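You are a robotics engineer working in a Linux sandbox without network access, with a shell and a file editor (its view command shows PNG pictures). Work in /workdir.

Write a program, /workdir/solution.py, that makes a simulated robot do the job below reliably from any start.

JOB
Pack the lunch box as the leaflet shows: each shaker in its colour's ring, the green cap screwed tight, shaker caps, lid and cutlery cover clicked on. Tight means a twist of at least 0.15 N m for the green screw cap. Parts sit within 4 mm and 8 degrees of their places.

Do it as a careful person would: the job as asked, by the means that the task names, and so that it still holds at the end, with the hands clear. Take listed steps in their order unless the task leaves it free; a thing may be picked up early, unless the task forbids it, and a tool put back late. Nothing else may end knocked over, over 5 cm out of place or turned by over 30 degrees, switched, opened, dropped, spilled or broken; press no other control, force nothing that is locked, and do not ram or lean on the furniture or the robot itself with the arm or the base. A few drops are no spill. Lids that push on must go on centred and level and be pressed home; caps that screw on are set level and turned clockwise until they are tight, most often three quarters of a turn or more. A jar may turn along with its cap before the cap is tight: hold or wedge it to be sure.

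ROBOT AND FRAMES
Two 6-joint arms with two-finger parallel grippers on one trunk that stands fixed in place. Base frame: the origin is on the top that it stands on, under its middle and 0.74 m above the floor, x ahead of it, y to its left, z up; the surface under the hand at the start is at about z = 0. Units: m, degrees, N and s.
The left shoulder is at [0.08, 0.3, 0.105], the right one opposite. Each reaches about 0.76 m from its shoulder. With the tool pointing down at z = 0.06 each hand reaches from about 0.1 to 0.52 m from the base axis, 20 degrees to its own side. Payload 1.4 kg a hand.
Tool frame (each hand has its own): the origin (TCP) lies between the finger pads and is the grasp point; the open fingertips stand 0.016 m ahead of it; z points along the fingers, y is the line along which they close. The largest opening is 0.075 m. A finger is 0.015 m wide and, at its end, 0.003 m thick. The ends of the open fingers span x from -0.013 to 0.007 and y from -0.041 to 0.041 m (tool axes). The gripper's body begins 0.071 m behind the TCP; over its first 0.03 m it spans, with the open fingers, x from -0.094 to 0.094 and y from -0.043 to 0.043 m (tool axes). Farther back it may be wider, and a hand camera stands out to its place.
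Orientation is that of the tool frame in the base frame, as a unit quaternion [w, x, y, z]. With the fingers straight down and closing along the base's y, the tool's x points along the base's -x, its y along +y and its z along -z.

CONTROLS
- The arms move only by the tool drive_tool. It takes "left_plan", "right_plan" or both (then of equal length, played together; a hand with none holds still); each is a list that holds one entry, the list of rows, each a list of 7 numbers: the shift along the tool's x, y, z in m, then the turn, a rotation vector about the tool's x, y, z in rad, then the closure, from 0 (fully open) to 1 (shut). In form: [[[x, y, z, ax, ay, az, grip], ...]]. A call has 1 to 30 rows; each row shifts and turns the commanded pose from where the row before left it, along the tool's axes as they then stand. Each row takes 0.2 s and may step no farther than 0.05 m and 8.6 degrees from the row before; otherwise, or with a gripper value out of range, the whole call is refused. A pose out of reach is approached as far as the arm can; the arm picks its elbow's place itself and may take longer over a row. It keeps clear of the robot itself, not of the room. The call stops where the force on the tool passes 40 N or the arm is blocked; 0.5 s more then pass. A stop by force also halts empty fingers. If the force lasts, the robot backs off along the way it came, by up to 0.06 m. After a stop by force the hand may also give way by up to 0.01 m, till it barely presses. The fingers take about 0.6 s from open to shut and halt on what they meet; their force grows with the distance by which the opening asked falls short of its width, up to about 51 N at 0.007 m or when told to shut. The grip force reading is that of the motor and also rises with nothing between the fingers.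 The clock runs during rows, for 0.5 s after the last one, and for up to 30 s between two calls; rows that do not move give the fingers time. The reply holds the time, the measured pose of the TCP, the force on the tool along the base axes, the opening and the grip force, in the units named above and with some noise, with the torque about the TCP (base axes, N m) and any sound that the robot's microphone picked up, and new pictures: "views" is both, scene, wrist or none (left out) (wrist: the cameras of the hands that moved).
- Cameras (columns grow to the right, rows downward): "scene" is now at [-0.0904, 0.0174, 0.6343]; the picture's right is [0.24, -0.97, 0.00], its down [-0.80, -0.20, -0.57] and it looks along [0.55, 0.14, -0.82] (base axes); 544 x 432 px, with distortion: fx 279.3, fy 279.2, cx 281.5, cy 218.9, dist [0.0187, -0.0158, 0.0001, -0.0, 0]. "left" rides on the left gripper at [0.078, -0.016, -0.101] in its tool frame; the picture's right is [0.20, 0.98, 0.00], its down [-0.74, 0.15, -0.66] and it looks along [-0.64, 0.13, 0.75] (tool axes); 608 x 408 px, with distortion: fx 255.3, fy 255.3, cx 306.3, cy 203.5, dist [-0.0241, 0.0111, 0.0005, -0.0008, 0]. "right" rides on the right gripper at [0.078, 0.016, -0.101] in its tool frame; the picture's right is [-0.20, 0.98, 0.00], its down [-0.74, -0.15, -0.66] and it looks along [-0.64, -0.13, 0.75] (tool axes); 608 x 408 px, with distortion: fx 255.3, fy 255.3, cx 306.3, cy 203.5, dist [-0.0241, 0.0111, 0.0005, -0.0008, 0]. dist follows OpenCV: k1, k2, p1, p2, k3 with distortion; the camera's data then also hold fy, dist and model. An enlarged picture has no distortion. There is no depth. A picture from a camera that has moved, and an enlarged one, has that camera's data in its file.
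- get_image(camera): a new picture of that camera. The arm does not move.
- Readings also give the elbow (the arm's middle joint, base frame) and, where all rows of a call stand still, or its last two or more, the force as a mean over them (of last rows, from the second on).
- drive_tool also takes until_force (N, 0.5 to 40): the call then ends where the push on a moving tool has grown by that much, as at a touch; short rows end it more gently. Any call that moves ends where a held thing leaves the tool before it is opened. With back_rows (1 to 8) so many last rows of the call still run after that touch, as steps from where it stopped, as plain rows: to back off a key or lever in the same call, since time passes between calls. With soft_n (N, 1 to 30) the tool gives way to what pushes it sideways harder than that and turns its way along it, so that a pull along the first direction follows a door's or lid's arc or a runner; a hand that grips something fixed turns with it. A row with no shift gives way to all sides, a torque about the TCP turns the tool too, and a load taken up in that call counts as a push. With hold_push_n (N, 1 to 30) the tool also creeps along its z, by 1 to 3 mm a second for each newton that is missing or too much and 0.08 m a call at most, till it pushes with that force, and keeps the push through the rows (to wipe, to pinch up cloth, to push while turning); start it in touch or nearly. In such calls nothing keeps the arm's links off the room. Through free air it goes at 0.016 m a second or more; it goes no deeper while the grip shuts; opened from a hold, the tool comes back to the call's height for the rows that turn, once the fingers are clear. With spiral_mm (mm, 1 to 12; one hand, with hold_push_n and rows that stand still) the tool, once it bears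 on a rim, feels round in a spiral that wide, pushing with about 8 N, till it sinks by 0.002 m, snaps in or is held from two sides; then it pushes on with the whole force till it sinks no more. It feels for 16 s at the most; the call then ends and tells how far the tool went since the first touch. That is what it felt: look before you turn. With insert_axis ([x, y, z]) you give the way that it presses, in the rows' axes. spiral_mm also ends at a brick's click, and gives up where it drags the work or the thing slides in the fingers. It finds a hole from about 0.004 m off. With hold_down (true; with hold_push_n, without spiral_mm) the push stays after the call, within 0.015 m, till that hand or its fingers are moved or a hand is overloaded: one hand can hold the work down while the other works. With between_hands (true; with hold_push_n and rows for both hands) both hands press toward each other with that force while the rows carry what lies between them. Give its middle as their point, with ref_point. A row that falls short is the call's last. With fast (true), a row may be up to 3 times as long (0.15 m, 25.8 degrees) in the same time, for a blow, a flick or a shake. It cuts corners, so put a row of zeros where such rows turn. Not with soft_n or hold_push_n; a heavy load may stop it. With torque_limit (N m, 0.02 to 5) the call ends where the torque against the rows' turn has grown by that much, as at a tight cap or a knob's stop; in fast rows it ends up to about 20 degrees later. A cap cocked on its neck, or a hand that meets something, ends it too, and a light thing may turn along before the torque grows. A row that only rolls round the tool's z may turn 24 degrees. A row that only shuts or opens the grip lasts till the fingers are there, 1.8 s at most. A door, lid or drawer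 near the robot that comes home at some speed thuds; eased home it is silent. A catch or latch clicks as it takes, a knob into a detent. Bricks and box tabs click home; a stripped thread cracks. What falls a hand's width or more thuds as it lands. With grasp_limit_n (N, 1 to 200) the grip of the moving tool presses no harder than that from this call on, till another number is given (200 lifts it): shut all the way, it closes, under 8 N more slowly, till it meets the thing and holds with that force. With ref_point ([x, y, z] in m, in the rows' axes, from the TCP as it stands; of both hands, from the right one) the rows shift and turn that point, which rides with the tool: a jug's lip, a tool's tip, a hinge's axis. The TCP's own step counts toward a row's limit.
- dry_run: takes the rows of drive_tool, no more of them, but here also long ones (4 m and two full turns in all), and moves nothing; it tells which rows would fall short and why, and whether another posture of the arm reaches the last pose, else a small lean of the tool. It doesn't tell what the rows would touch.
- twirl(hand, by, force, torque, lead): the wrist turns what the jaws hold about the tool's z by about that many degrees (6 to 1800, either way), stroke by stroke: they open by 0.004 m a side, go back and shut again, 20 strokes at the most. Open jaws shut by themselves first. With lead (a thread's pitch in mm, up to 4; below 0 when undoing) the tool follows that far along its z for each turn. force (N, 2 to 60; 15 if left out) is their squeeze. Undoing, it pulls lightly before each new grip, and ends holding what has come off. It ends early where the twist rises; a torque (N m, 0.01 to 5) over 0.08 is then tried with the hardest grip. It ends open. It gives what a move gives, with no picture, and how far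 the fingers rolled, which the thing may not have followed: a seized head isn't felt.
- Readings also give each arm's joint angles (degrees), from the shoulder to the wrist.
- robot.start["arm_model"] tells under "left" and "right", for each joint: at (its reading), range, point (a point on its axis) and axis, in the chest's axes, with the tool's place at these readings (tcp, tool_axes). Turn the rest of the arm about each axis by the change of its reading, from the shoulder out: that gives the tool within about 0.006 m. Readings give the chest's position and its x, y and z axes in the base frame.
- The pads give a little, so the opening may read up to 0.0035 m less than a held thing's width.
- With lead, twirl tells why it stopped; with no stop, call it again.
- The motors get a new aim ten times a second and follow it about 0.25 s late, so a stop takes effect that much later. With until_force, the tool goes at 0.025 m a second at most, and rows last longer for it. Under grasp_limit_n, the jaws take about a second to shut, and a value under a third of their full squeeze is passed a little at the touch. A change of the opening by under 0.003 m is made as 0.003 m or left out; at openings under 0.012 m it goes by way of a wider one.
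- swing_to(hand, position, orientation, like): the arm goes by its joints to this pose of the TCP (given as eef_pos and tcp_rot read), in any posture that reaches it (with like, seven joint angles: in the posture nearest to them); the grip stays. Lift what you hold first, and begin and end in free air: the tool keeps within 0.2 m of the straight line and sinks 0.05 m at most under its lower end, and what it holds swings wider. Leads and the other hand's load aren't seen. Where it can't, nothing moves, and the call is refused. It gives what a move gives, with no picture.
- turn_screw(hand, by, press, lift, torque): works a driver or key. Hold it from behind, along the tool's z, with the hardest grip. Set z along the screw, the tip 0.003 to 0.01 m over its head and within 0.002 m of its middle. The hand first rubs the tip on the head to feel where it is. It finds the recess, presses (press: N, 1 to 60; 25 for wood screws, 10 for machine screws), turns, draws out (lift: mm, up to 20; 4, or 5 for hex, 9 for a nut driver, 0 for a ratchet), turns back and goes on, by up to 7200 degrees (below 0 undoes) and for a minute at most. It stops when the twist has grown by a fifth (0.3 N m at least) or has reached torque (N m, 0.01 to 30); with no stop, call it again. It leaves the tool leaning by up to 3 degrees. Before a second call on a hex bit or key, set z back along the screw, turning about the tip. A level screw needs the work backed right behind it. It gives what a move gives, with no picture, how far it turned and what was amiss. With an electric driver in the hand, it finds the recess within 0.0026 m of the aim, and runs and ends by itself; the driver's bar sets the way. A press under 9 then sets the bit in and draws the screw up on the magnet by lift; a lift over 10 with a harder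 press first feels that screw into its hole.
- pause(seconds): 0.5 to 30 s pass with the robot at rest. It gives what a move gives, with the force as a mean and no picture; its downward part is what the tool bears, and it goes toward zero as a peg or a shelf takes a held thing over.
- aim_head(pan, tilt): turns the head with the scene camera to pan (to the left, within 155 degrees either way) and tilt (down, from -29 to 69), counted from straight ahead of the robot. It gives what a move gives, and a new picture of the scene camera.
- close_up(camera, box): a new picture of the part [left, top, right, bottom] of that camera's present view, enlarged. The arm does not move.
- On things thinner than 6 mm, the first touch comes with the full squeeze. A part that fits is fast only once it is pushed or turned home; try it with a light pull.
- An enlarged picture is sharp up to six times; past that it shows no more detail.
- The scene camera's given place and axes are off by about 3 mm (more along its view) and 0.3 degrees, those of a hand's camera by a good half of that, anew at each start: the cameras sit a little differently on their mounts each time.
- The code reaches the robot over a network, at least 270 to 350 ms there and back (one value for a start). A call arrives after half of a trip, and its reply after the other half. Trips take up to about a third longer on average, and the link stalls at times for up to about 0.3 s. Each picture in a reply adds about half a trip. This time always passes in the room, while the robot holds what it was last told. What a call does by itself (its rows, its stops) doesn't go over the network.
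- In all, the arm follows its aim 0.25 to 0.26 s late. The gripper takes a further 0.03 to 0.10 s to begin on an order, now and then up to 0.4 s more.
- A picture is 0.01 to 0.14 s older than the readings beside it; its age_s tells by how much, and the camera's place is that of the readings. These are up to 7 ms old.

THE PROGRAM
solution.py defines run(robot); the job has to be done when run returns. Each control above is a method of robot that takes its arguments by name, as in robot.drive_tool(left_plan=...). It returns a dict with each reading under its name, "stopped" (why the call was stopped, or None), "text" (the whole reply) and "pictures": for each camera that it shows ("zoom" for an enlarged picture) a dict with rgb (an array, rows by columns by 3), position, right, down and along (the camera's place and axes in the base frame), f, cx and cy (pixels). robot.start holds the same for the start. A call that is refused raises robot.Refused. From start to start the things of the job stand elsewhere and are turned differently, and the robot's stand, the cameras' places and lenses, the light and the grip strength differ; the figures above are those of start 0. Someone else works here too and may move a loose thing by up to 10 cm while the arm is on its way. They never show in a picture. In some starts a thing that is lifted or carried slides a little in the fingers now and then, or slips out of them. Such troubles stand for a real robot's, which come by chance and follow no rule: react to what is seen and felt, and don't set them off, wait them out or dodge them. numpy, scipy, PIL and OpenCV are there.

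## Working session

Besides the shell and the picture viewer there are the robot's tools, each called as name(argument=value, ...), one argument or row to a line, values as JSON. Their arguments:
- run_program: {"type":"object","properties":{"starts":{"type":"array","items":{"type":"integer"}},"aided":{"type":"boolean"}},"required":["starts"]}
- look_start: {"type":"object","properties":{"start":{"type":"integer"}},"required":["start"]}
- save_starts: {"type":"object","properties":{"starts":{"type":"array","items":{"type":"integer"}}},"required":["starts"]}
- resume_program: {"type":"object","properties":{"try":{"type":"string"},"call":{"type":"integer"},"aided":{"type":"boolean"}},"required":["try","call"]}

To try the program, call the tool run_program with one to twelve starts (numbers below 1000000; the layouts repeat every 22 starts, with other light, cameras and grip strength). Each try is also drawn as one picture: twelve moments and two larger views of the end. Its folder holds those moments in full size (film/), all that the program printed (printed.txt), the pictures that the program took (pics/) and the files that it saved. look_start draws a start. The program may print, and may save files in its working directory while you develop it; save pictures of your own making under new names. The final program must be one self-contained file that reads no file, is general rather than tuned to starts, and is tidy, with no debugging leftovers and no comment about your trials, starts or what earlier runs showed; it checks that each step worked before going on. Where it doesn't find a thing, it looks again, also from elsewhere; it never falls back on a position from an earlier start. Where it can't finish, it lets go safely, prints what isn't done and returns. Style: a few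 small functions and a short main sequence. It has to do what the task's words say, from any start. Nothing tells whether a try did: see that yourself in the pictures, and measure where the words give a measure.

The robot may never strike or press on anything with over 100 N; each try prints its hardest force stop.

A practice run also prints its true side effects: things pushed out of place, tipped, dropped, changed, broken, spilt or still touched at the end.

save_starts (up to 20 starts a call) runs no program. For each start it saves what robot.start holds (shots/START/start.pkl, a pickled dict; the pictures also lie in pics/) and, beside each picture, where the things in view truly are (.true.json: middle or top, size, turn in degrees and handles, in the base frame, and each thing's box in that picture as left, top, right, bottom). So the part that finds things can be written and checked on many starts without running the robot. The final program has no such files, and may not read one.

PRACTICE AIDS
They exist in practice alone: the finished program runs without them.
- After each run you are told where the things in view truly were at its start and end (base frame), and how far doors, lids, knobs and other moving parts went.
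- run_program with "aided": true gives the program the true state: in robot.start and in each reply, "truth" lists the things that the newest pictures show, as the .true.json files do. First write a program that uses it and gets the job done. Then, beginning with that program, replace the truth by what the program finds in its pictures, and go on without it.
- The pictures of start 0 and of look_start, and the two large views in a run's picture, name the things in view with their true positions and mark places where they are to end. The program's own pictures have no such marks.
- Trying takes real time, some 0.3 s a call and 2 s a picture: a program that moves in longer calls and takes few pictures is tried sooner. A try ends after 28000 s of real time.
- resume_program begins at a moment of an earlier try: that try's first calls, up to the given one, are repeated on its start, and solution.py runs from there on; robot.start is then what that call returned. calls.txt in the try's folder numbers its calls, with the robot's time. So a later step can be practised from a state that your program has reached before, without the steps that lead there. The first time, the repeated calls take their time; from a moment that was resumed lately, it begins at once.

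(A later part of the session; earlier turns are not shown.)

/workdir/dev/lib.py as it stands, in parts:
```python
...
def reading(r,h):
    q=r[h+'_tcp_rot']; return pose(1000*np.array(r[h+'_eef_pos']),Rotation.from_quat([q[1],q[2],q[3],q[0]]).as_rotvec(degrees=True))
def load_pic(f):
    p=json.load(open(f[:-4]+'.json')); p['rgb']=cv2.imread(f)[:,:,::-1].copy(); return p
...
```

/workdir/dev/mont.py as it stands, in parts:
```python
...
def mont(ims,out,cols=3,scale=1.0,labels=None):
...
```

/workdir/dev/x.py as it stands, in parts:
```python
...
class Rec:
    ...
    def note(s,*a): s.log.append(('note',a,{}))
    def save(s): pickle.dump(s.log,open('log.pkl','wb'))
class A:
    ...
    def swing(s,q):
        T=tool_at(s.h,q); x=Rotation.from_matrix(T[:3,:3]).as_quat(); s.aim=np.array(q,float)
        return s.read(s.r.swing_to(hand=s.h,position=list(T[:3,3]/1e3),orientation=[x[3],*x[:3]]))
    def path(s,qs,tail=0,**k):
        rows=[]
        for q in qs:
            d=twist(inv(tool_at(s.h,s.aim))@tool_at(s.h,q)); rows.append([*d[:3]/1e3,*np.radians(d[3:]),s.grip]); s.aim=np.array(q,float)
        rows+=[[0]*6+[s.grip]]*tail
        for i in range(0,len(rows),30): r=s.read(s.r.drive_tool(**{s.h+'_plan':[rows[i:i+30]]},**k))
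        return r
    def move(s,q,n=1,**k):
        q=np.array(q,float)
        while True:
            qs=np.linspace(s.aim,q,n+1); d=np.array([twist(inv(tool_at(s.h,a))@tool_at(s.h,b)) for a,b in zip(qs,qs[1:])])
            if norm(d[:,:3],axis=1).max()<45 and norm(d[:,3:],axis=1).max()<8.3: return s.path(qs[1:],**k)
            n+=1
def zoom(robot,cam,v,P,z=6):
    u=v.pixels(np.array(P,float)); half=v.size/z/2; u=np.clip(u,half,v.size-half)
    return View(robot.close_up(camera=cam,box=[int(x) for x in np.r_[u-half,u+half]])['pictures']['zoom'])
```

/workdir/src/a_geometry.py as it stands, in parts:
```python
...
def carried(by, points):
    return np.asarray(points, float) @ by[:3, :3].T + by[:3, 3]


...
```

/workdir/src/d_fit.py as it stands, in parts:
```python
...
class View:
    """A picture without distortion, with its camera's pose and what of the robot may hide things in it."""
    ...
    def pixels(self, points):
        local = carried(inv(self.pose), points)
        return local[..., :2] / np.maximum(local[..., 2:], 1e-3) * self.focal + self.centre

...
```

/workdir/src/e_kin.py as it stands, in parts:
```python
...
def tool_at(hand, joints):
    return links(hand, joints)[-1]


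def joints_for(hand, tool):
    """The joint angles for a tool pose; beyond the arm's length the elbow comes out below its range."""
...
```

View /workdir/tmp/c6.png

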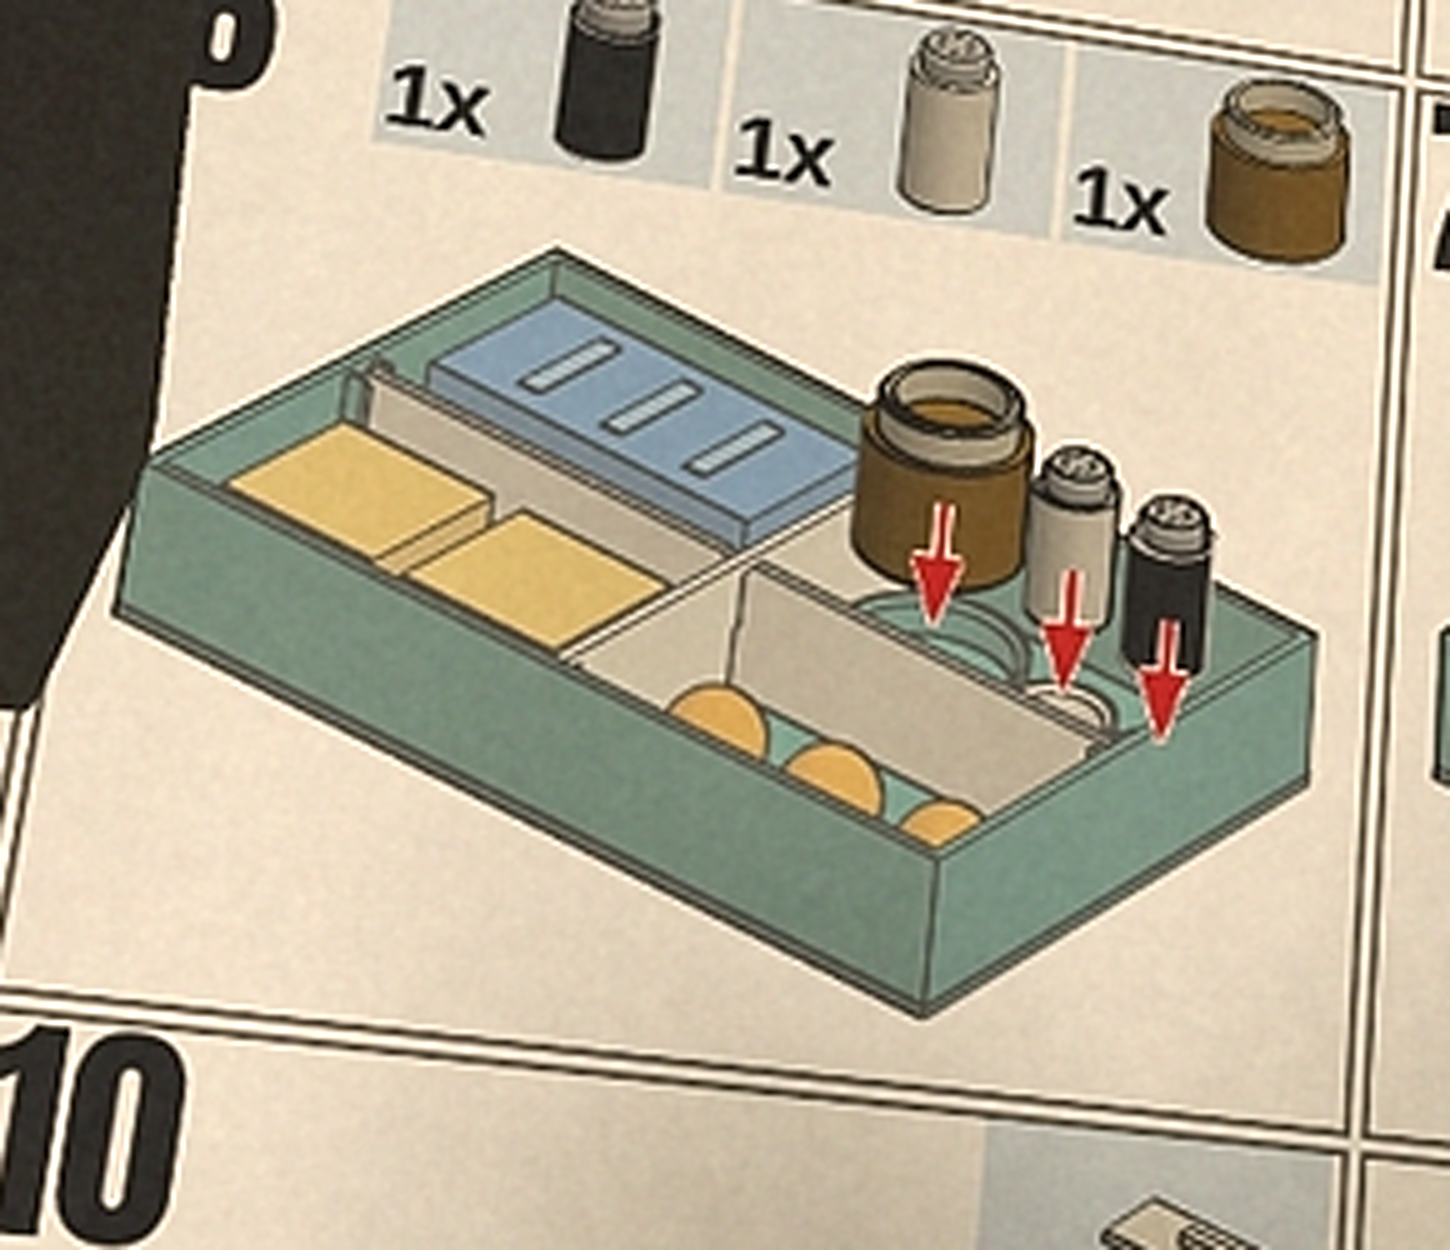

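View /workdir/tmp/c9.png

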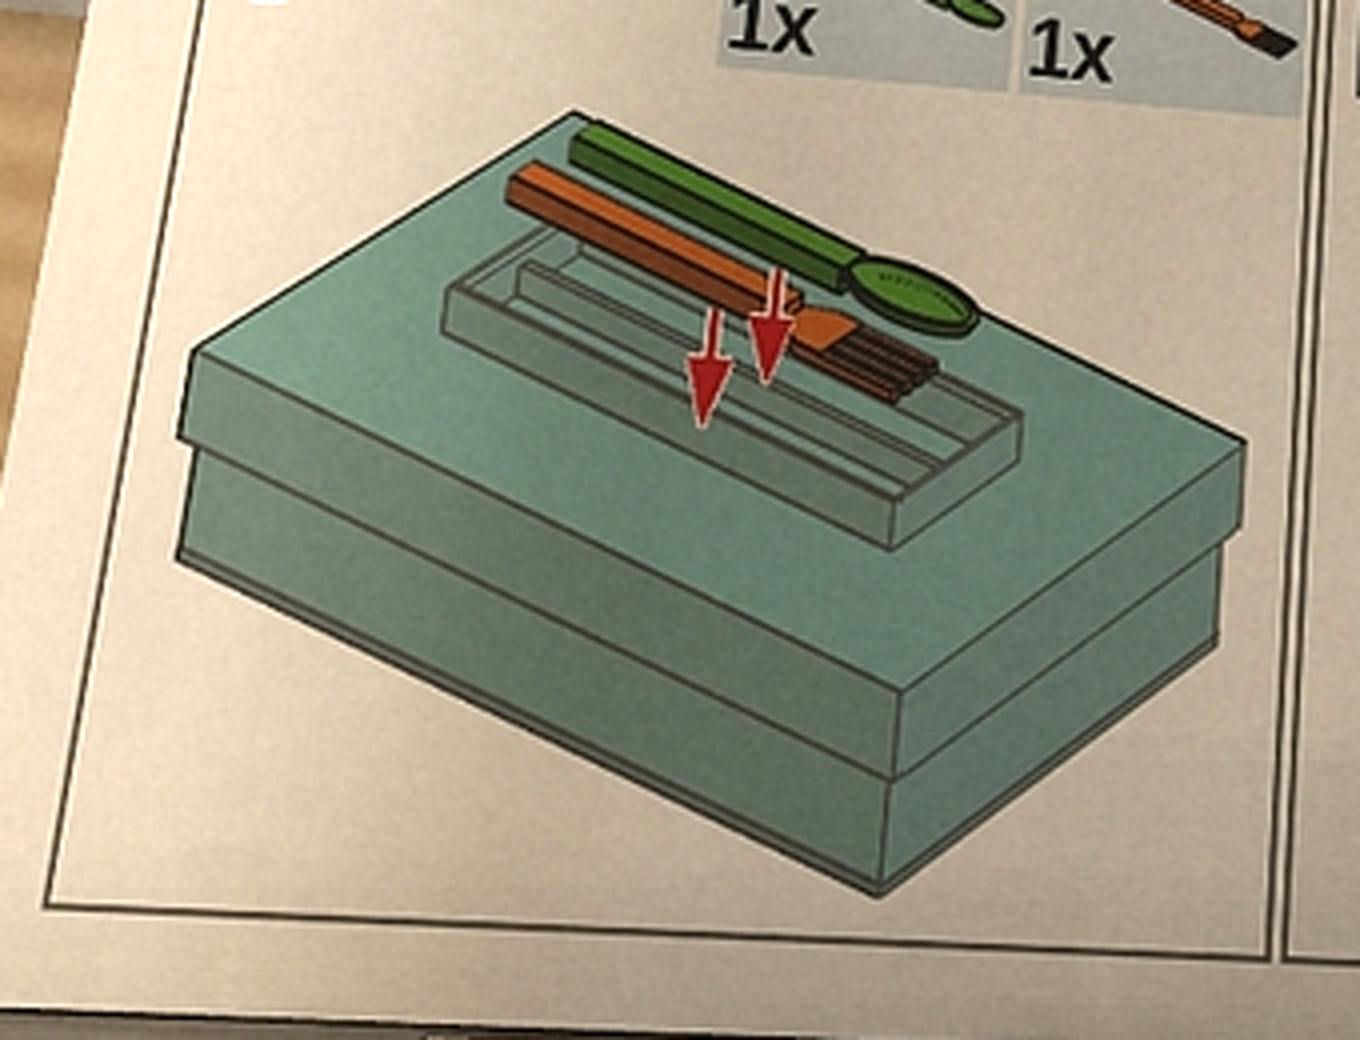

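```bash
cd /workdir; cat > tmp/l3.py <<'E'
import numpy as np
np.set_printoptions(precision=1,suppress=True)
from scipy.optimize import least_squares
def dlt(X,u):
    X=np.array(X,float)/100;u=np.array(u,float)/1000;A=[];b=[]
    for (x,y,z),(a,c) in zip(X,u):
        A+= [[x,y,z,1,0,0,0,0,-a*x,-a*y,-a*z],[0,0,0,0,x,y,z,1,-c*x,-c*y,-c*z]]; b+=[a,c]
    p=np.linalg.lstsq(np.array(A),np.array(b),rcond=None)[0]; P=np.r_[p,1].reshape(3,4)
    f=lambda Y:(lambda h:1000*h[:2]/h[2])(P@np.r_[np.array(Y)/100,1])
    print('res',np.array([f(100*x)-1000*a for x,a in zip(X,u)]).ravel()); return f
def back(f,u,z): return least_squares(lambda p:f([*p,z])-u,[0,0]).x
f=dlt([(-113,73,42),(-113,-73,42),(113,-73,42),(113,73,42),(-113,-73,0),(113,-73,0),(113,73,0)],[(557,248),(148,462),(936,856),(1316,633),(112,611),(922,1019),(1308,785)])
for z in (37,38,39):
    print('ice',z,[back(f,u,z) for u in ((556,295),(429,364),(746,521))])
for z in (32,33): print('frit',z,[back(f,u,z) for u in ((346,421),(492,494),(526,510),(672,586))])
print('tom',[back(f,u,15) for u in ((718,734),(834,793),(950,851))])
print('div',back(f,(750,568),39),back(f,(370,378),39))
print('pot',[back(f,u,z) for u,z in (((952,395),84),((1079,464),84),((1176,512),84))])
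# lid
def fit9(p):
    L,W,z0,z1=p
    X=[(-113,-73,0),(113,-73,0),(113,73,0),(-L,-W,z0),(L,-W,z0),(L,W,z0),(-L,-W,z1),(L,-W,z1),(L,W,z1),(-L,W,z1)]
    u=[(177,560),(878,897),(1217,643),(178,437),(893,781),(1241,524),(195,350),(900,690),(1246,441),(576,112)]
    return X,u
for p in ((116,76,36,62),(117,77,36,62)):
    f=dlt(*fit9(p))
    print('tray foot',[back(f,u,p[3]) for u in ((443,331),(890,551),(1019,460))])
    for h in (12,13,14): print('tray top',h,[back(f,u,p[3]+h) for u in ((447,289),(893,503),(1022,412))])
E
python3 tmp/l3.py; ls runs/005_start0/pics | grep png | tr '\n' ' '
```

```text
res [-0.4  0.4  0.4 -2.   0.8  1.  -0.7  0.6  0.   1.6 -1.2 -0.6  1.1 -1. ]
ice 37 [array([-104. ,   62.6]), array([-103.3,   15.4]), array([-11.9,  16.6])]
ice 38 [array([-103.2,   61.3]), array([-102.4,   14.1]), array([-11. ,  15.3])]
ice 39 [array([-102.3,   60. ]), array([-101.6,   12.8]), array([-10.1,  14. ])]
frit 32 [array([-103.8,  -12.3]), array([-62. , -12.1]), array([-52.5, -11.7]), array([ -9.7, -12.5])]
frit 33 [array([-103. ,  -13.7]), array([-61.1, -13.4]), array([-51.6, -13. ]), array([ -8.8, -13.8])]
tom [array([ 21.8, -32.5]), array([ 55.2, -32.7]), array([ 88.3, -32.5])]
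div [ 3.5 -1.8] [-106.3   -2.5]
pot [array([26.7, 38.5]), array([66.5, 36.8]), array([95.6, 37.3])]
res [-0.6  0.4  0.1 -0.   0.5 -0.2  1.5  0.1 -0.9 -0.6 -0.4  0.3 -0.8 -0.6
  0.7  0.8  0.1 -0.2 -0.1  0.2]
tray foot [array([-75.3, -27.5]), array([ 74.9, -28.5]), array([74.8, 27.3])]
tray top 12 [array([-76.4, -26.8]), array([ 72.3, -25.7]), array([72.1, 30.6])]
tray top 13 [array([-75.5, -28. ]), array([ 73.2, -27. ]), array([73. , 29.4])]
tray top 14 [array([-74.6, -29.3]), array([ 74.1, -28.2]), array([73.8, 28.1])]
res [-0.1  0.2  0.4 -0.4 -0.4  0.4 -0.  -0.2 -0.7 -0.1  1.  -0.2  0.1 -0.2
  0.3  0.6 -0.6 -0.3  0.   0.1]
tray foot [array([-76.1, -27.8]), array([ 75.6, -28.9]), array([75.6, 27.7])]
tray top 12 [array([-77.5, -27. ]), array([ 73. , -25.9]), array([72.8, 31.3])]
tray top 13 [array([-76.7, -28.3]), array([ 73.9, -27.2]), array([73.7, 30.1])]
tray top 14 [array([-75.8, -29.5]), array([ 74.8, -28.4]), array([74.6, 28.8])]
000_left.png 000_right.png 000_scene.png 002_scene.png 003_zoom.png 004_zoom.png 005_zoom.png 006_zoom.png 007_zoom.png 008_zoom.png 009_zoom.png 010_zoom.png 011_zoom.png 013_zoom.png 014_zoom.png 018_left.png 019_zoom.png 024_left.png 025_zoom.png 030_left.png 031_zoom.png 036_left.png 037_zoom.png 041_left.png 043_zoom.png 047_left.png 049_zoom.png 054_left.png 055_zoom.png 059_left.png 061_zoom.png 065_left.png 066_zoom.png 
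```

```bash
cd /workdir; python3 dev/mont.py 3 0.85 runs/005_start0/pics/0{19,25,31,37,43,49,55,61,66}_zoom.png; cp tmp/a.png tmp/b.png;  python3 dev/mont.py 3 0.85 runs/005_start0/pics/0{03,04,05,06,07,08,09,10,11,13,14}_zoom.png
```

```text
(no output)
```

View /workdir/tmp/b.png

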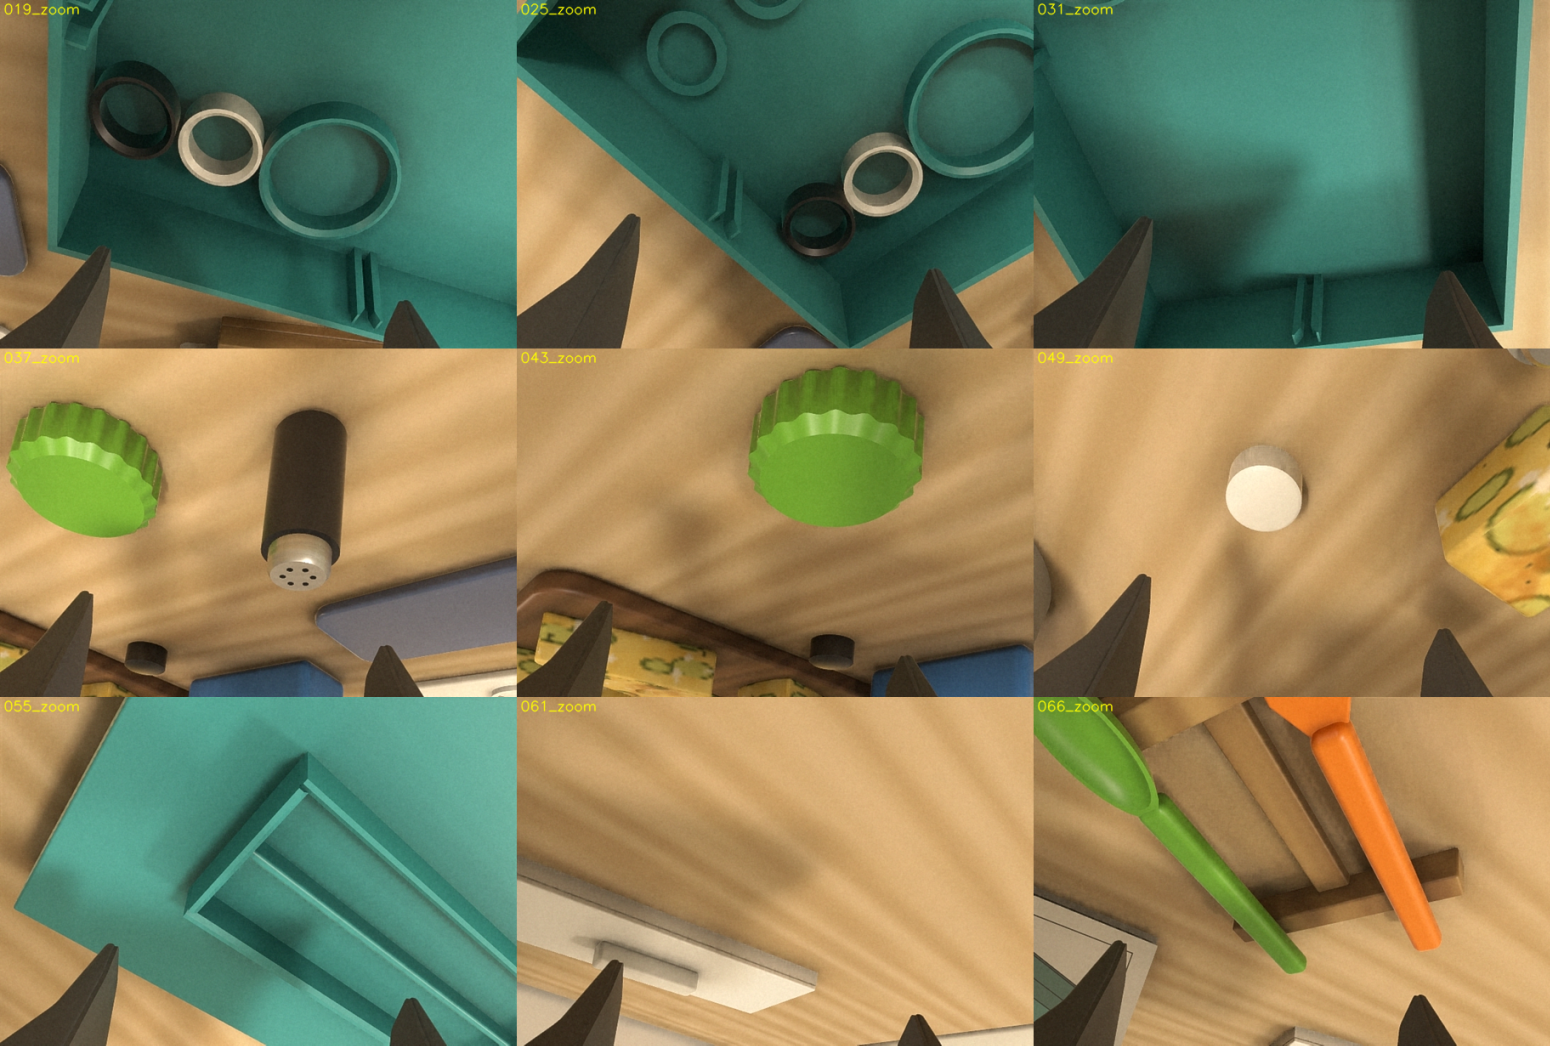

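View /workdir/tmp/a.png

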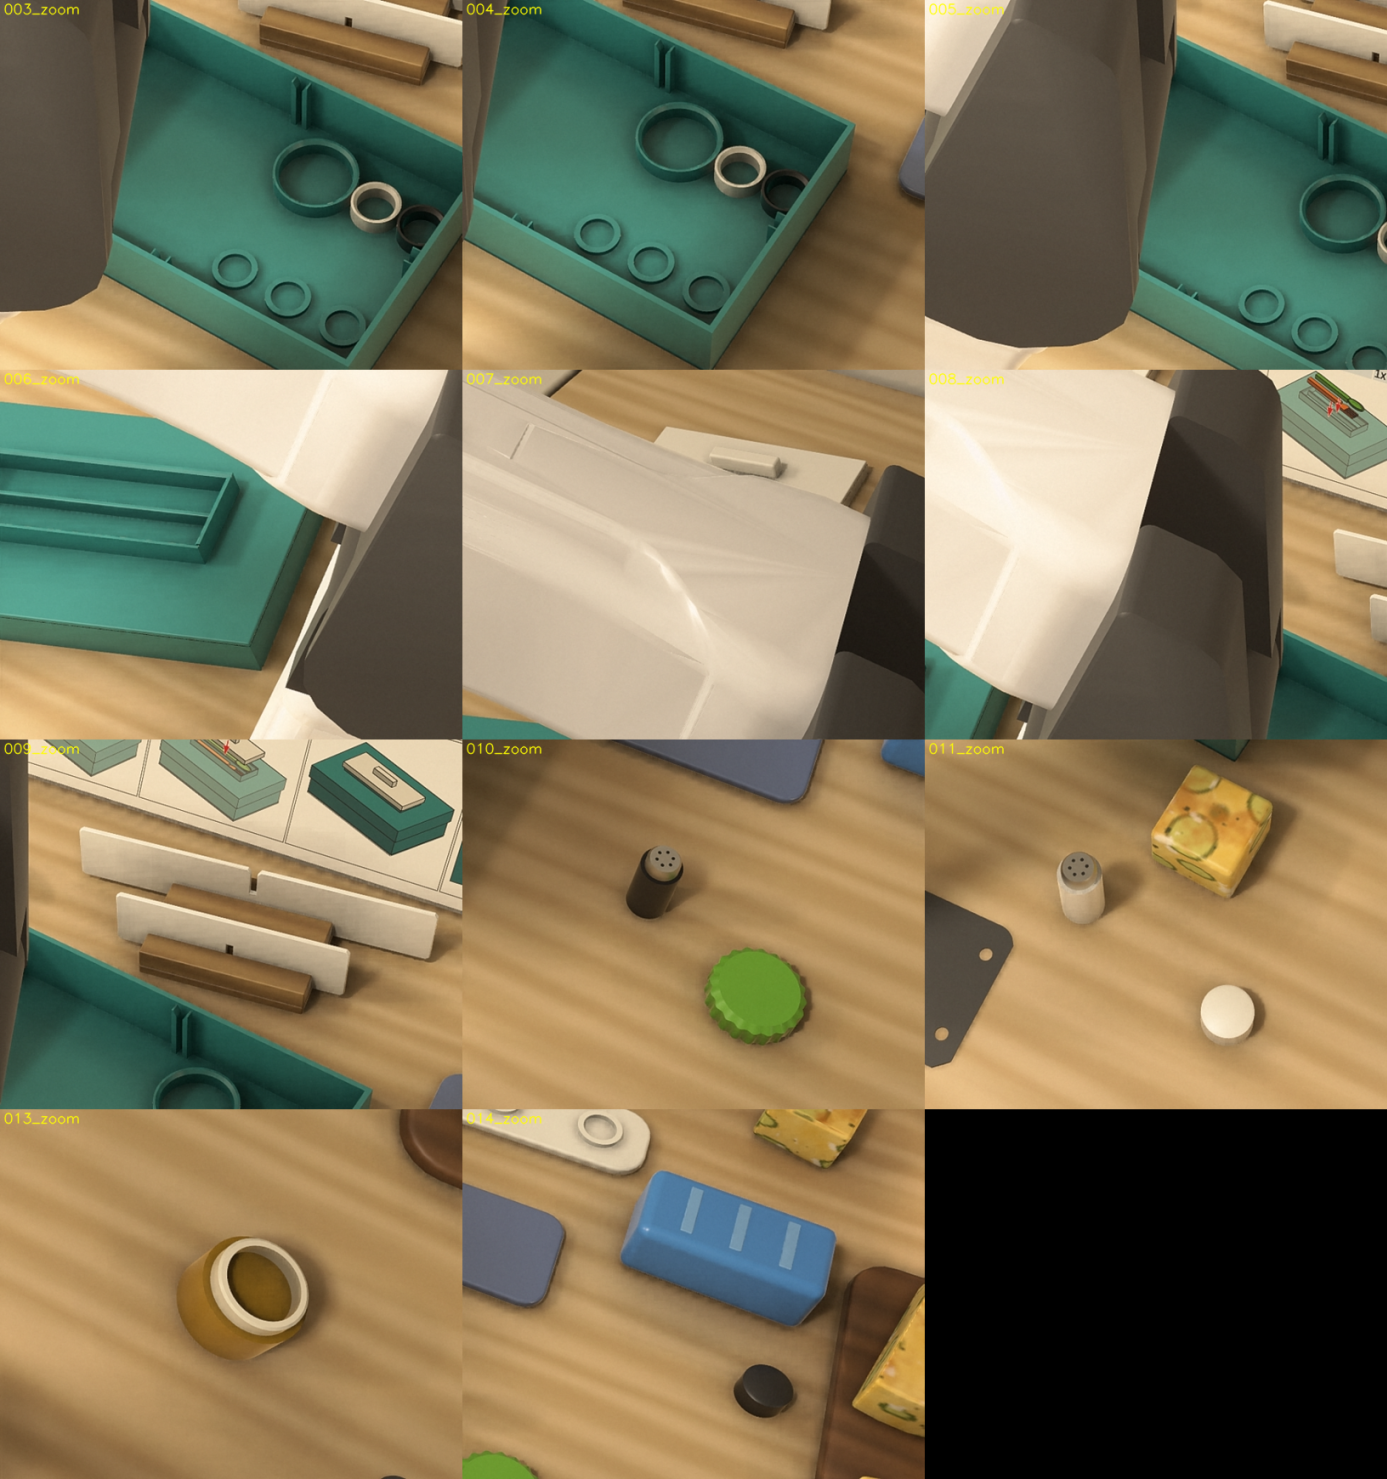

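```bash
cd /workdir
cat > tmp/g1.py <<'E'
import sys; sys.path.insert(0,'/workdir/dev')
from lib import *
log=pickle.load(open('runs/009_start8/log.pkl','rb'))
Ts=[a[1] for n,a,r in log if n=='note' and a[0]=='grip']
ims=[]
for T,n in zip(Ts,(40,43,46)):
    v=View(load_pic('runs/009_start8/pics/%03d_zoom.png'%n))
    print(carried(inv(T),v.eye))
    im=cv2.resize(cv2.convertScaleAbs(v.rgb,alpha=1.6),None,fx=1.5,fy=1.5,interpolation=cv2.INTER_CUBIC)
    for P,c in (((0,0,0),(255,0,0)),((20,0,0),(255,0,255)),((0,20,0),(0,255,0)),((0,0,-71),(0,0,255)),((78,-16,-101),(255,255,0))):
        cv2.circle(im,tuple((v.pixels(carried(T,P))*1.5).astype(int)),3,c,-1)
    ims.append(im)
for n in ('006_left',): ims.append(cv2.resize(cv2.convertScaleAbs(load_pic('runs/009_start8/pics/%s.png'%n)['rgb'],alpha=1.6),None,fx=1.3,fy=1.3))
mont(ims,'tmp/a.png',2)
E
python3 tmp/g1.py
```

```text
[-178.68 -318.79 -363.77]
[ 276.14 -133.01 -361.84]
[-367.73  125.41 -363.51]
```

View /workdir/tmp/a.png

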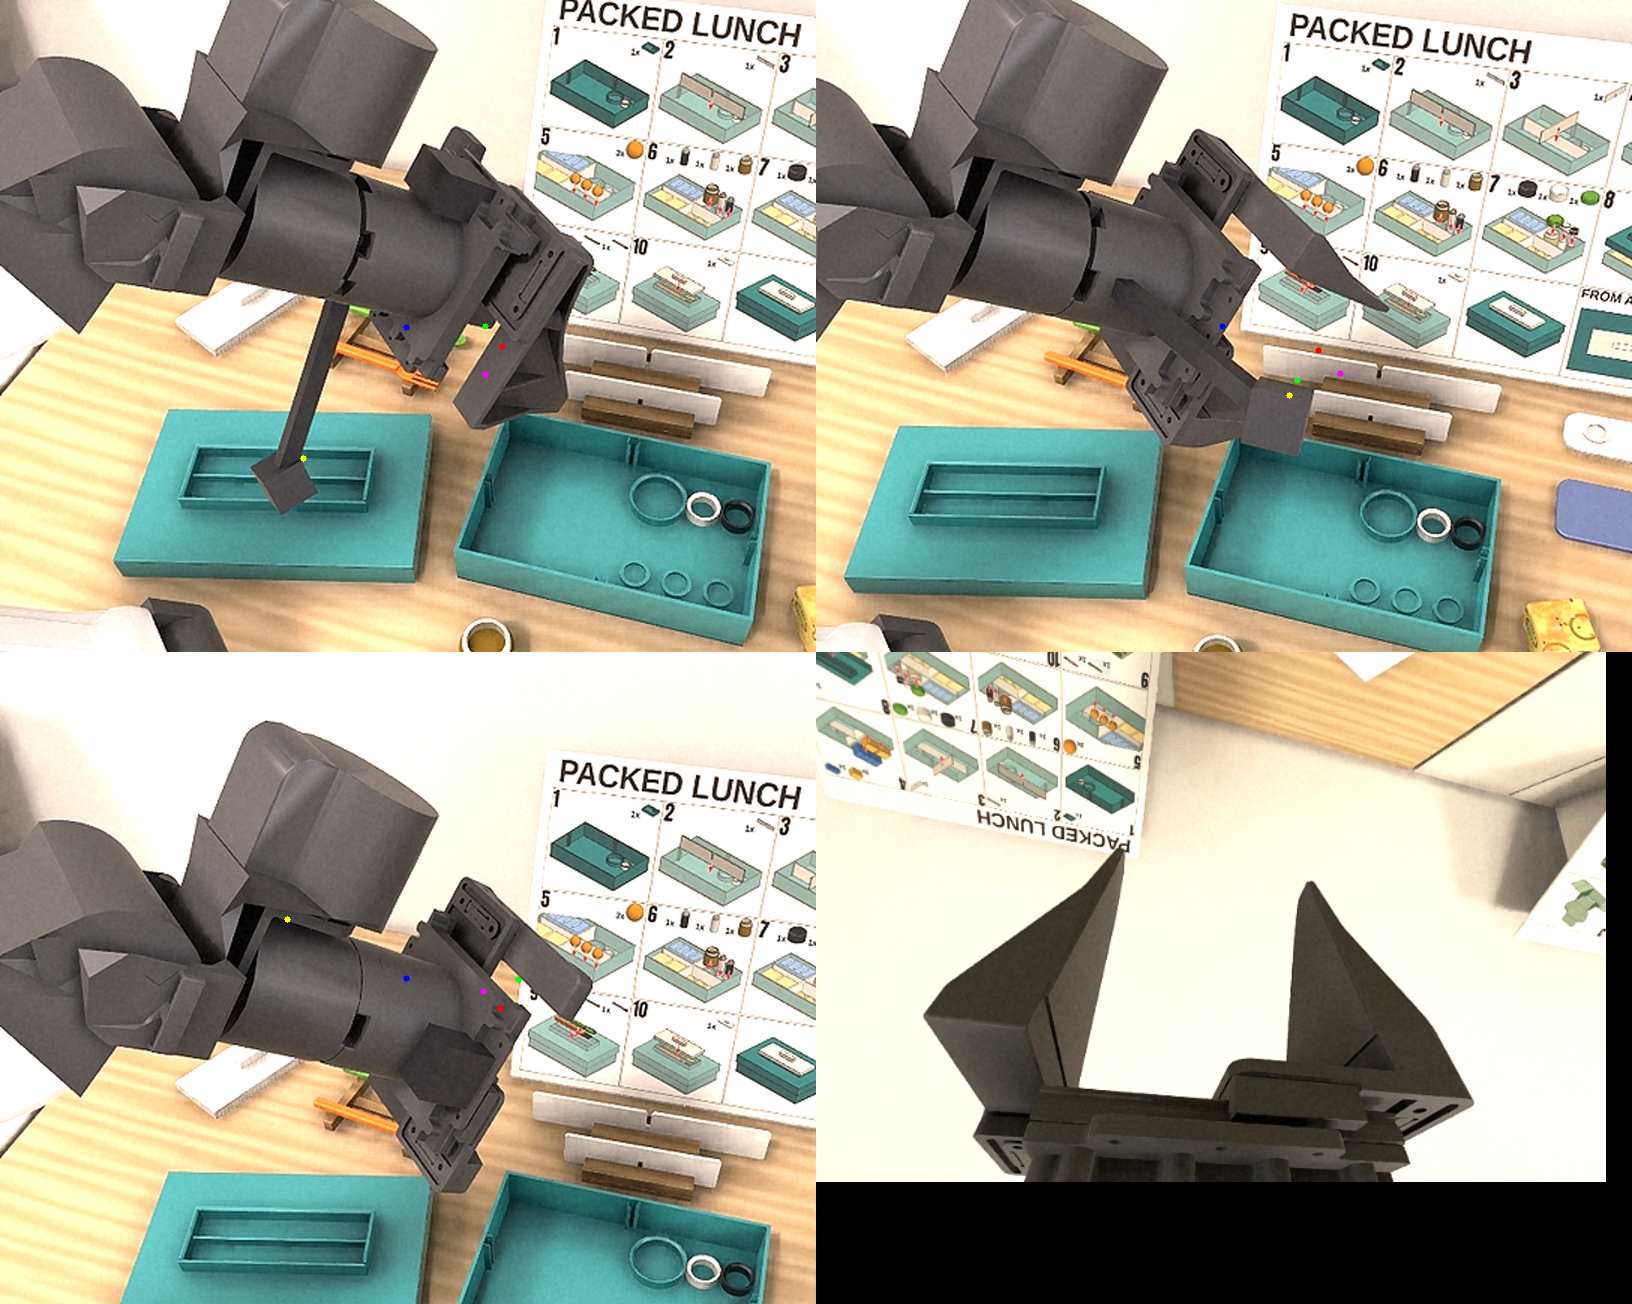

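```bash
cd /workdir; cat > tmp/g2.py <<'E'
import sys; sys.path.insert(0,'/workdir/dev')
from lib import *
eye=np.array([-90,17,634.])
P=np.array([290,90,430.])
d=(P-eye)/norm(P-eye)
z=np.cross(d,[0,0,1.]); z/=norm(z); print(z)
for name,ax in (('+x',d),('-x',-d),('y',np.cross(d,z)),('-y',-np.cross(d,z))):
    T=np.eye(4); T[:3,0]=ax; T[:3,2]=z; T[:3,1]=np.cross(z,ax); T[:3,3]=P+z*50
    q=joints_for('left',T); print(name,q,((q>LOWEST)&(q<HIGHEST)).all())
E
python3 tmp/g2.py
```

```text
[ 0.19 -0.98  0.  ]
+x [ 31.27 -27.45 105.04  12.41  42.14 -62.2 ] True
-x [ 19.75 -17.42 109.14  -1.73  30.63 117.8 ] True
y [ 21.94 -16.42  94.15  12.27  32.81  27.8 ] True
-y [  27.94  -28.88  120.07   -1.19   38.81 -152.2 ] False
```

```bash
cd /workdir; cat > solution.py <<'E'
import sys; sys.path.insert(0,'/workdir/dev')
from x import *
def run(robot):
    robot=Rec(robot)
    try: photos(robot)
    finally: robot.save()
def photos(robot):
    a=A(robot,'left'); a.swing([0,-15,75,75,90,0]); a.swing([15,-25,100,20,50,0])
    v=View(robot.aim_head(pan=11,tilt=28)['pictures']['scene'])
    for q in ([31.27,-27.45,105.04,12.41,42.14,-62.2],[21.94,-16.42,94.15,12.27,32.81,27.8],[19.75,-17.42,109.14,-1.73,30.63,116]):
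        for g in (0,1):
            a.grip=g; a.move(q,tail=5); T=tool_at('left',a.q); robot.note('grip',T); zoom(robot,'scene',v,carried(T,(-10,0,-55)),2.6)
    a.swing([-10,-25,110,10,90,0])
    for g in (0,.2,.4,.6,.8,1):
        a.grip=g; r=a.path([],tail=5); robot.note('open',r['left_opening'],reading(r,'left')); robot.get_image(camera='left')
E
```

```text
(no output)
```

run_program(
  starts=[8],
  aided=true,
)

```text
start 8: the program crashed; ended at 2 s after 2 calls; force stops 0; side effects: none; picture: runs/010_start8/film.png
truly, at the start (base frame, m): lunch box middle [0.312, 0.055, 0.021], turned -90.0 degrees; long divider middle [0.486, 0.061, 0.024], turned -88.0 degrees; short divider middle [0.442, 0.06, 0.024], turned -88.0 degrees; ice pack middle [0.592, -0.343, 0.018], turned -111.0 degrees; frittata square middle [0.387, -0.344, 0.015], turned 108.0 degrees; frittata square middle [0.273, -0.116, 0.015], turned 112.0 degrees; orange tomato middle [0.484, -0.314, 0.012], turned -17.0 degrees; orange tomato middle [0.326, -0.242, 0.012], turned 84.0 degrees; orange tomato middle [0.224, -0.197, 0.012], turned 118.0 degrees; dressing pot middle [0.175, 0.123, 0.022], turned -97.0 degrees; salt shaker middle [0.186, -0.111, 0.022], turned 106.0 degrees; pepper shaker middle [0.249, -0.264, 0.022], turned -56.0 degrees; travel fork middle [0.43, 0.309, 0.016], turned -99.0 degrees; travel spoon middle [0.482, 0.301, 0.016], turned -99.0 degrees; green screw cap middle [0.255, -0.335, 0.008], turned 165.0 degrees; white shaker cap middle [0.175, -0.171, 0.006], turned 20.0 degrees
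truly, at the end (base frame, m): lunch box middle [0.312, 0.055, 0.021], turned -90.0 degrees; long divider middle [0.486, 0.061, 0.024], turned -88.0 degrees; short divider middle [0.442, 0.06, 0.024], turned -88.0 degrees; ice pack middle [0.592, -0.343, 0.018], turned -111.0 degrees; frittata square middle [0.387, -0.344, 0.015], turned 108.0 degrees; frittata square middle [0.273, -0.116, 0.015], turned 112.0 degrees; orange tomato middle [0.484, -0.314, 0.012], turned -17.0 degrees; orange tomato middle [0.326, -0.242, 0.012], turned 84.0 degrees; orange tomato middle [0.224, -0.197, 0.012], turned 118.0 degrees; dressing pot middle [0.175, 0.123, 0.022], turned -97.0 degrees; salt shaker middle [0.186, -0.111, 0.022], turned 106.0 degrees; pepper shaker middle [0.249, -0.264, 0.022], turned -56.0 degrees; travel fork middle [0.43, 0.309, 0.016], turned -99.0 degrees; travel spoon middle [0.482, 0.301, 0.016], turned -99.0 degrees; green screw cap middle [0.255, -0.335, 0.008], turned 165.0 degrees; white shaker cap middle [0.175, -0.171, 0.006], turned 20.0 degrees
Traceback (most recent call last):
  File "solution.py", line 5, in run
    try: photos(robot)
         ~~~~~~^^^^^^^
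  File "solution.py", line 8, in photos
    a=A(robot,'left'); a.swing([0,-15,75,75,90,0]); a.swing([15,-25,100,20,50,0])
                                                    ~~~~~~~^^^^^^^^^^^^^^^^^^^^^^
  File "/workdir/dev/x.py", line 16, in swing
    return s.read(s.r.swing_to(hand=s.h,position=list(T[:3,3]/1e3),orientation=[x[3],*x[:3]]))
                  ~~~~~~~~~~~~^^^^^^^^^^^^^^^^^^^^^^^^^^^^^^^^^^^^^^^^^^^^^^^^^^^^^^^^^^^^^^^
  File "/workdir/dev/x.py", line 6, in f
    r=getattr(s.r,n)(**k); s.log.append((n,k,{a:b for a,b in r.items() if a not in('pictures','truth')})); return r
Refused: it found no way there; nothing moved
```

```bash
cd /workdir; sed -i 's/a.swing(\[15,-25,100,20,50,0\])/a.move([15,-25,100,20,50,0])/; s/a.swing(\[-10,-25,110,10,90,0\])/a.move([-10,-25,110,10,90,0])/' solution.py
```

```text
(no output)
```

run_program(
  starts=[8],
  aided=true,
)

```text
start 8: the program ran to its end; ended at 49 s after 28 calls; force stops 0; side effects: none; picture: runs/011_start8/film.png
truly, at the start (base frame, m): lunch box middle [0.312, 0.055, 0.021], turned -90.0 degrees; long divider middle [0.486, 0.061, 0.024], turned -88.0 degrees; short divider middle [0.442, 0.06, 0.024], turned -88.0 degrees; ice pack middle [0.592, -0.343, 0.018], turned -111.0 degrees; frittata square middle [0.387, -0.344, 0.015], turned 108.0 degrees; frittata square middle [0.273, -0.116, 0.015], turned 112.0 degrees; orange tomato middle [0.484, -0.314, 0.012], turned -17.0 degrees; orange tomato middle [0.326, -0.242, 0.012], turned 84.0 degrees; orange tomato middle [0.224, -0.197, 0.012], turned 118.0 degrees; dressing pot middle [0.175, 0.123, 0.022], turned -97.0 degrees; salt shaker middle [0.186, -0.111, 0.022], turned 106.0 degrees; pepper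 shaker middle [0.249, -0.264, 0.022], turned -56.0 degrees; travel fork middle [0.43, 0.309, 0.016], turned -99.0 degrees; travel spoon middle [0.482, 0.301, 0.016], turned -99.0 degrees; green screw cap middle [0.255, -0.335, 0.008], turned 165.0 degrees; white shaker cap middle [0.175, -0.171, 0.006], turned 20.0 degrees
truly, at the end (base frame, m): lunch box middle [0.312, 0.055, 0.021], turned -90.0 degrees; long divider middle [0.486, 0.061, 0.024], turned -88.0 degrees; short divider middle [0.442, 0.06, 0.024], turned -88.0 degrees; ice pack middle [0.592, -0.343, 0.018], turned -111.0 degrees; frittata square middle [0.387, -0.344, 0.015], turned 108.0 degrees; frittata square middle [0.273, -0.116, 0.015], turned 112.0 degrees; orange tomato middle [0.484, -0.314, 0.012], turned -17.0 degrees; orange tomato middle [0.326, -0.242, 0.012], turned 84.0 degrees; dressing pot middle [0.175, 0.123, 0.022], turned -97.0 degrees; pepper shaker middle [0.249, -0.264, 0.022], turned -56.0 degrees; travel fork middle [0.43, 0.309, 0.016], turned -99.0 degrees; travel spoon middle [0.482, 0.301, 0.016], turned -99.0 degrees; green screw cap middle [0.255, -0.335, 0.008], turned 165.0 degrees; lunch box lid middle [0.273, 0.33, 0.02], turned -76.0 degrees; cutlery cover middle [0.491, 0.462, 0.011], turned 154.0 degrees; frittata wedge middle [0.404, -0.42, 0.025], turned 180.0 degrees
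```

```bash
cd /workdir; python3 dev/mont.py 3 1 runs/011_start8/pics/*zoom.png
```

```text
(no output)
```

View /workdir/tmp/a.png

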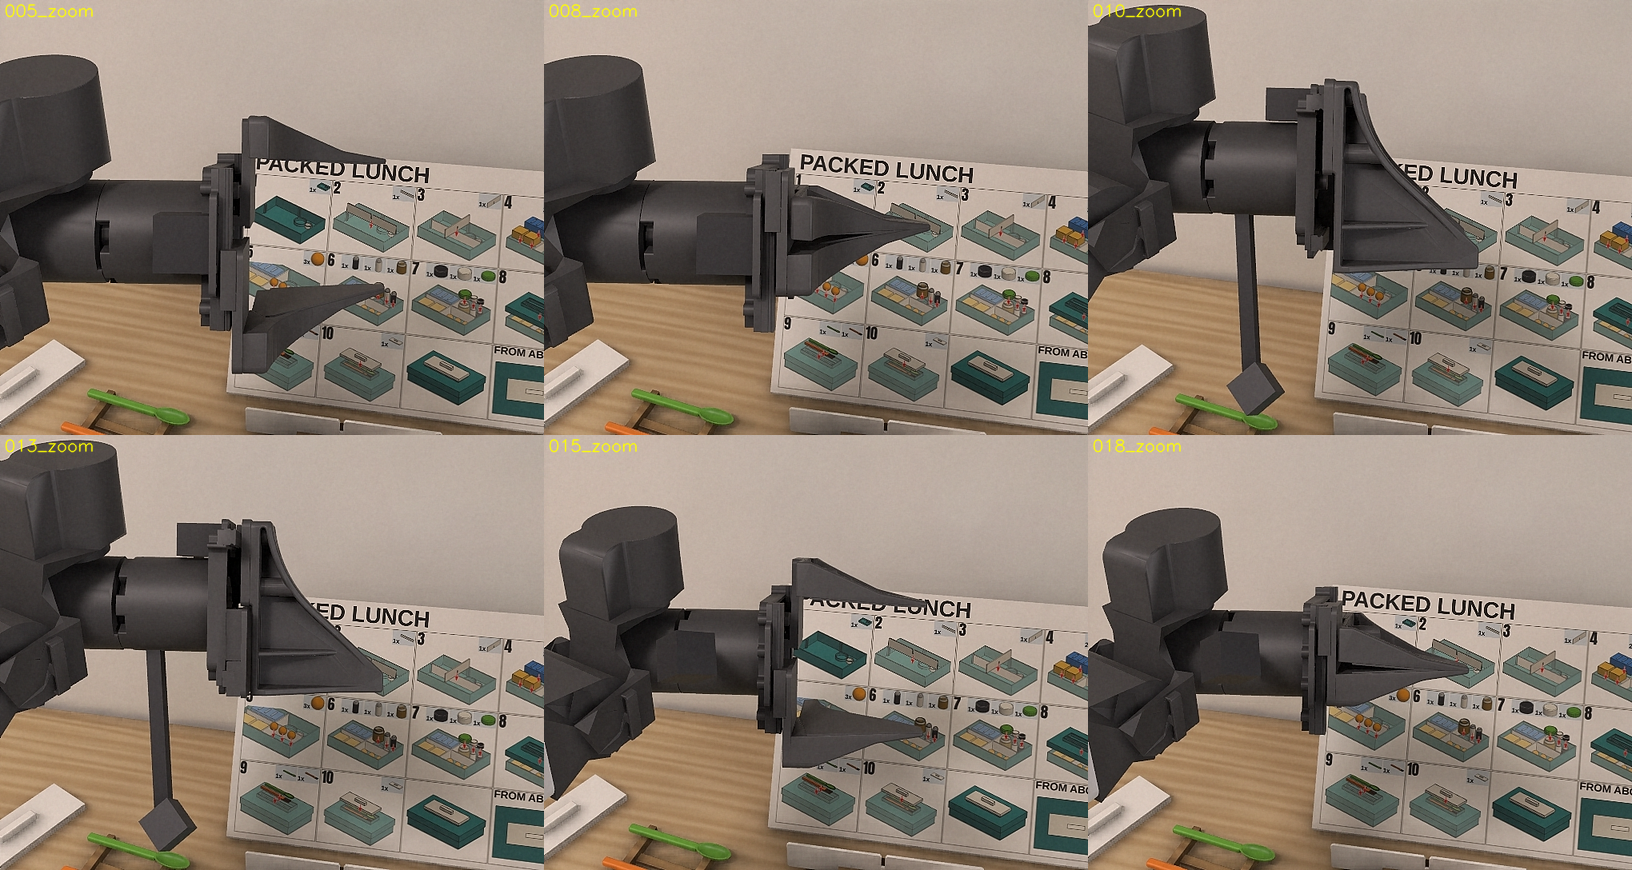

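```bash
cd /workdir; cat > tmp/g3.py <<'E'
import sys; sys.path.insert(0,'/workdir/dev')
from lib import *
log=pickle.load(open('runs/011_start8/log.pkl','rb'))
Ts=[a[1] for n,a,r in log if n=='note' and a[0]=='grip']
N=(5,8,10,13,15,18); ims=[]
def grid(k,ax,off,lo,hi):
    v=View(load_pic('runs/011_start8/pics/%03d_zoom.png'%N[k])); T=Ts[k]; s=4
    print(carried(inv(T),v.eye))
    Z,U=np.meshgrid(np.arange(-160,40,1/s),np.arange(lo,hi,1/s)); P=np.zeros(Z.shape+(3,)); P[...,2]=Z; P[...,ax]=U; P[...,1-ax]=off
    im=cv2.convertScaleAbs(cv2.remap(v.rgb,*np.float32(v.pixels(carried(T,P))).transpose(2,0,1),cv2.INTER_CUBIC),alpha=1.8)
    for z in range(-160,40,20): cv2.line(im,((z+160)*s,0),((z+160)*s,2000),(0,255,255),1); cv2.putText(im,str(z),((z+160)*s+2,14),0,.5,(255,0,0),1)
    for u in range(lo,hi,20): cv2.line(im,(0,(u-lo)*s),(2000,(u-lo)*s),(0,255,255),1); cv2.putText(im,str(u),(2,(u-lo)*s+14),0,.5,(255,0,0),1)
    return im
mont([grid(3,0,0,-120,120),np.vstack([grid(5,1,0,-60,60),grid(4,1,0,-80,80)[:480+160]])],'tmp/a.png',2)
print([a[1] for n,a,r in log if n=='note' and a[0]=='open'])
E
python3 tmp/g3.py
```

```text
[ -46.33 -438.92  -49.27]
[439.76 -56.77 -50.82]
[439.07 -58.11 -51.36]
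[0.075, 0.0601, 0.045, 0.03, 0.015, 0.0]
```

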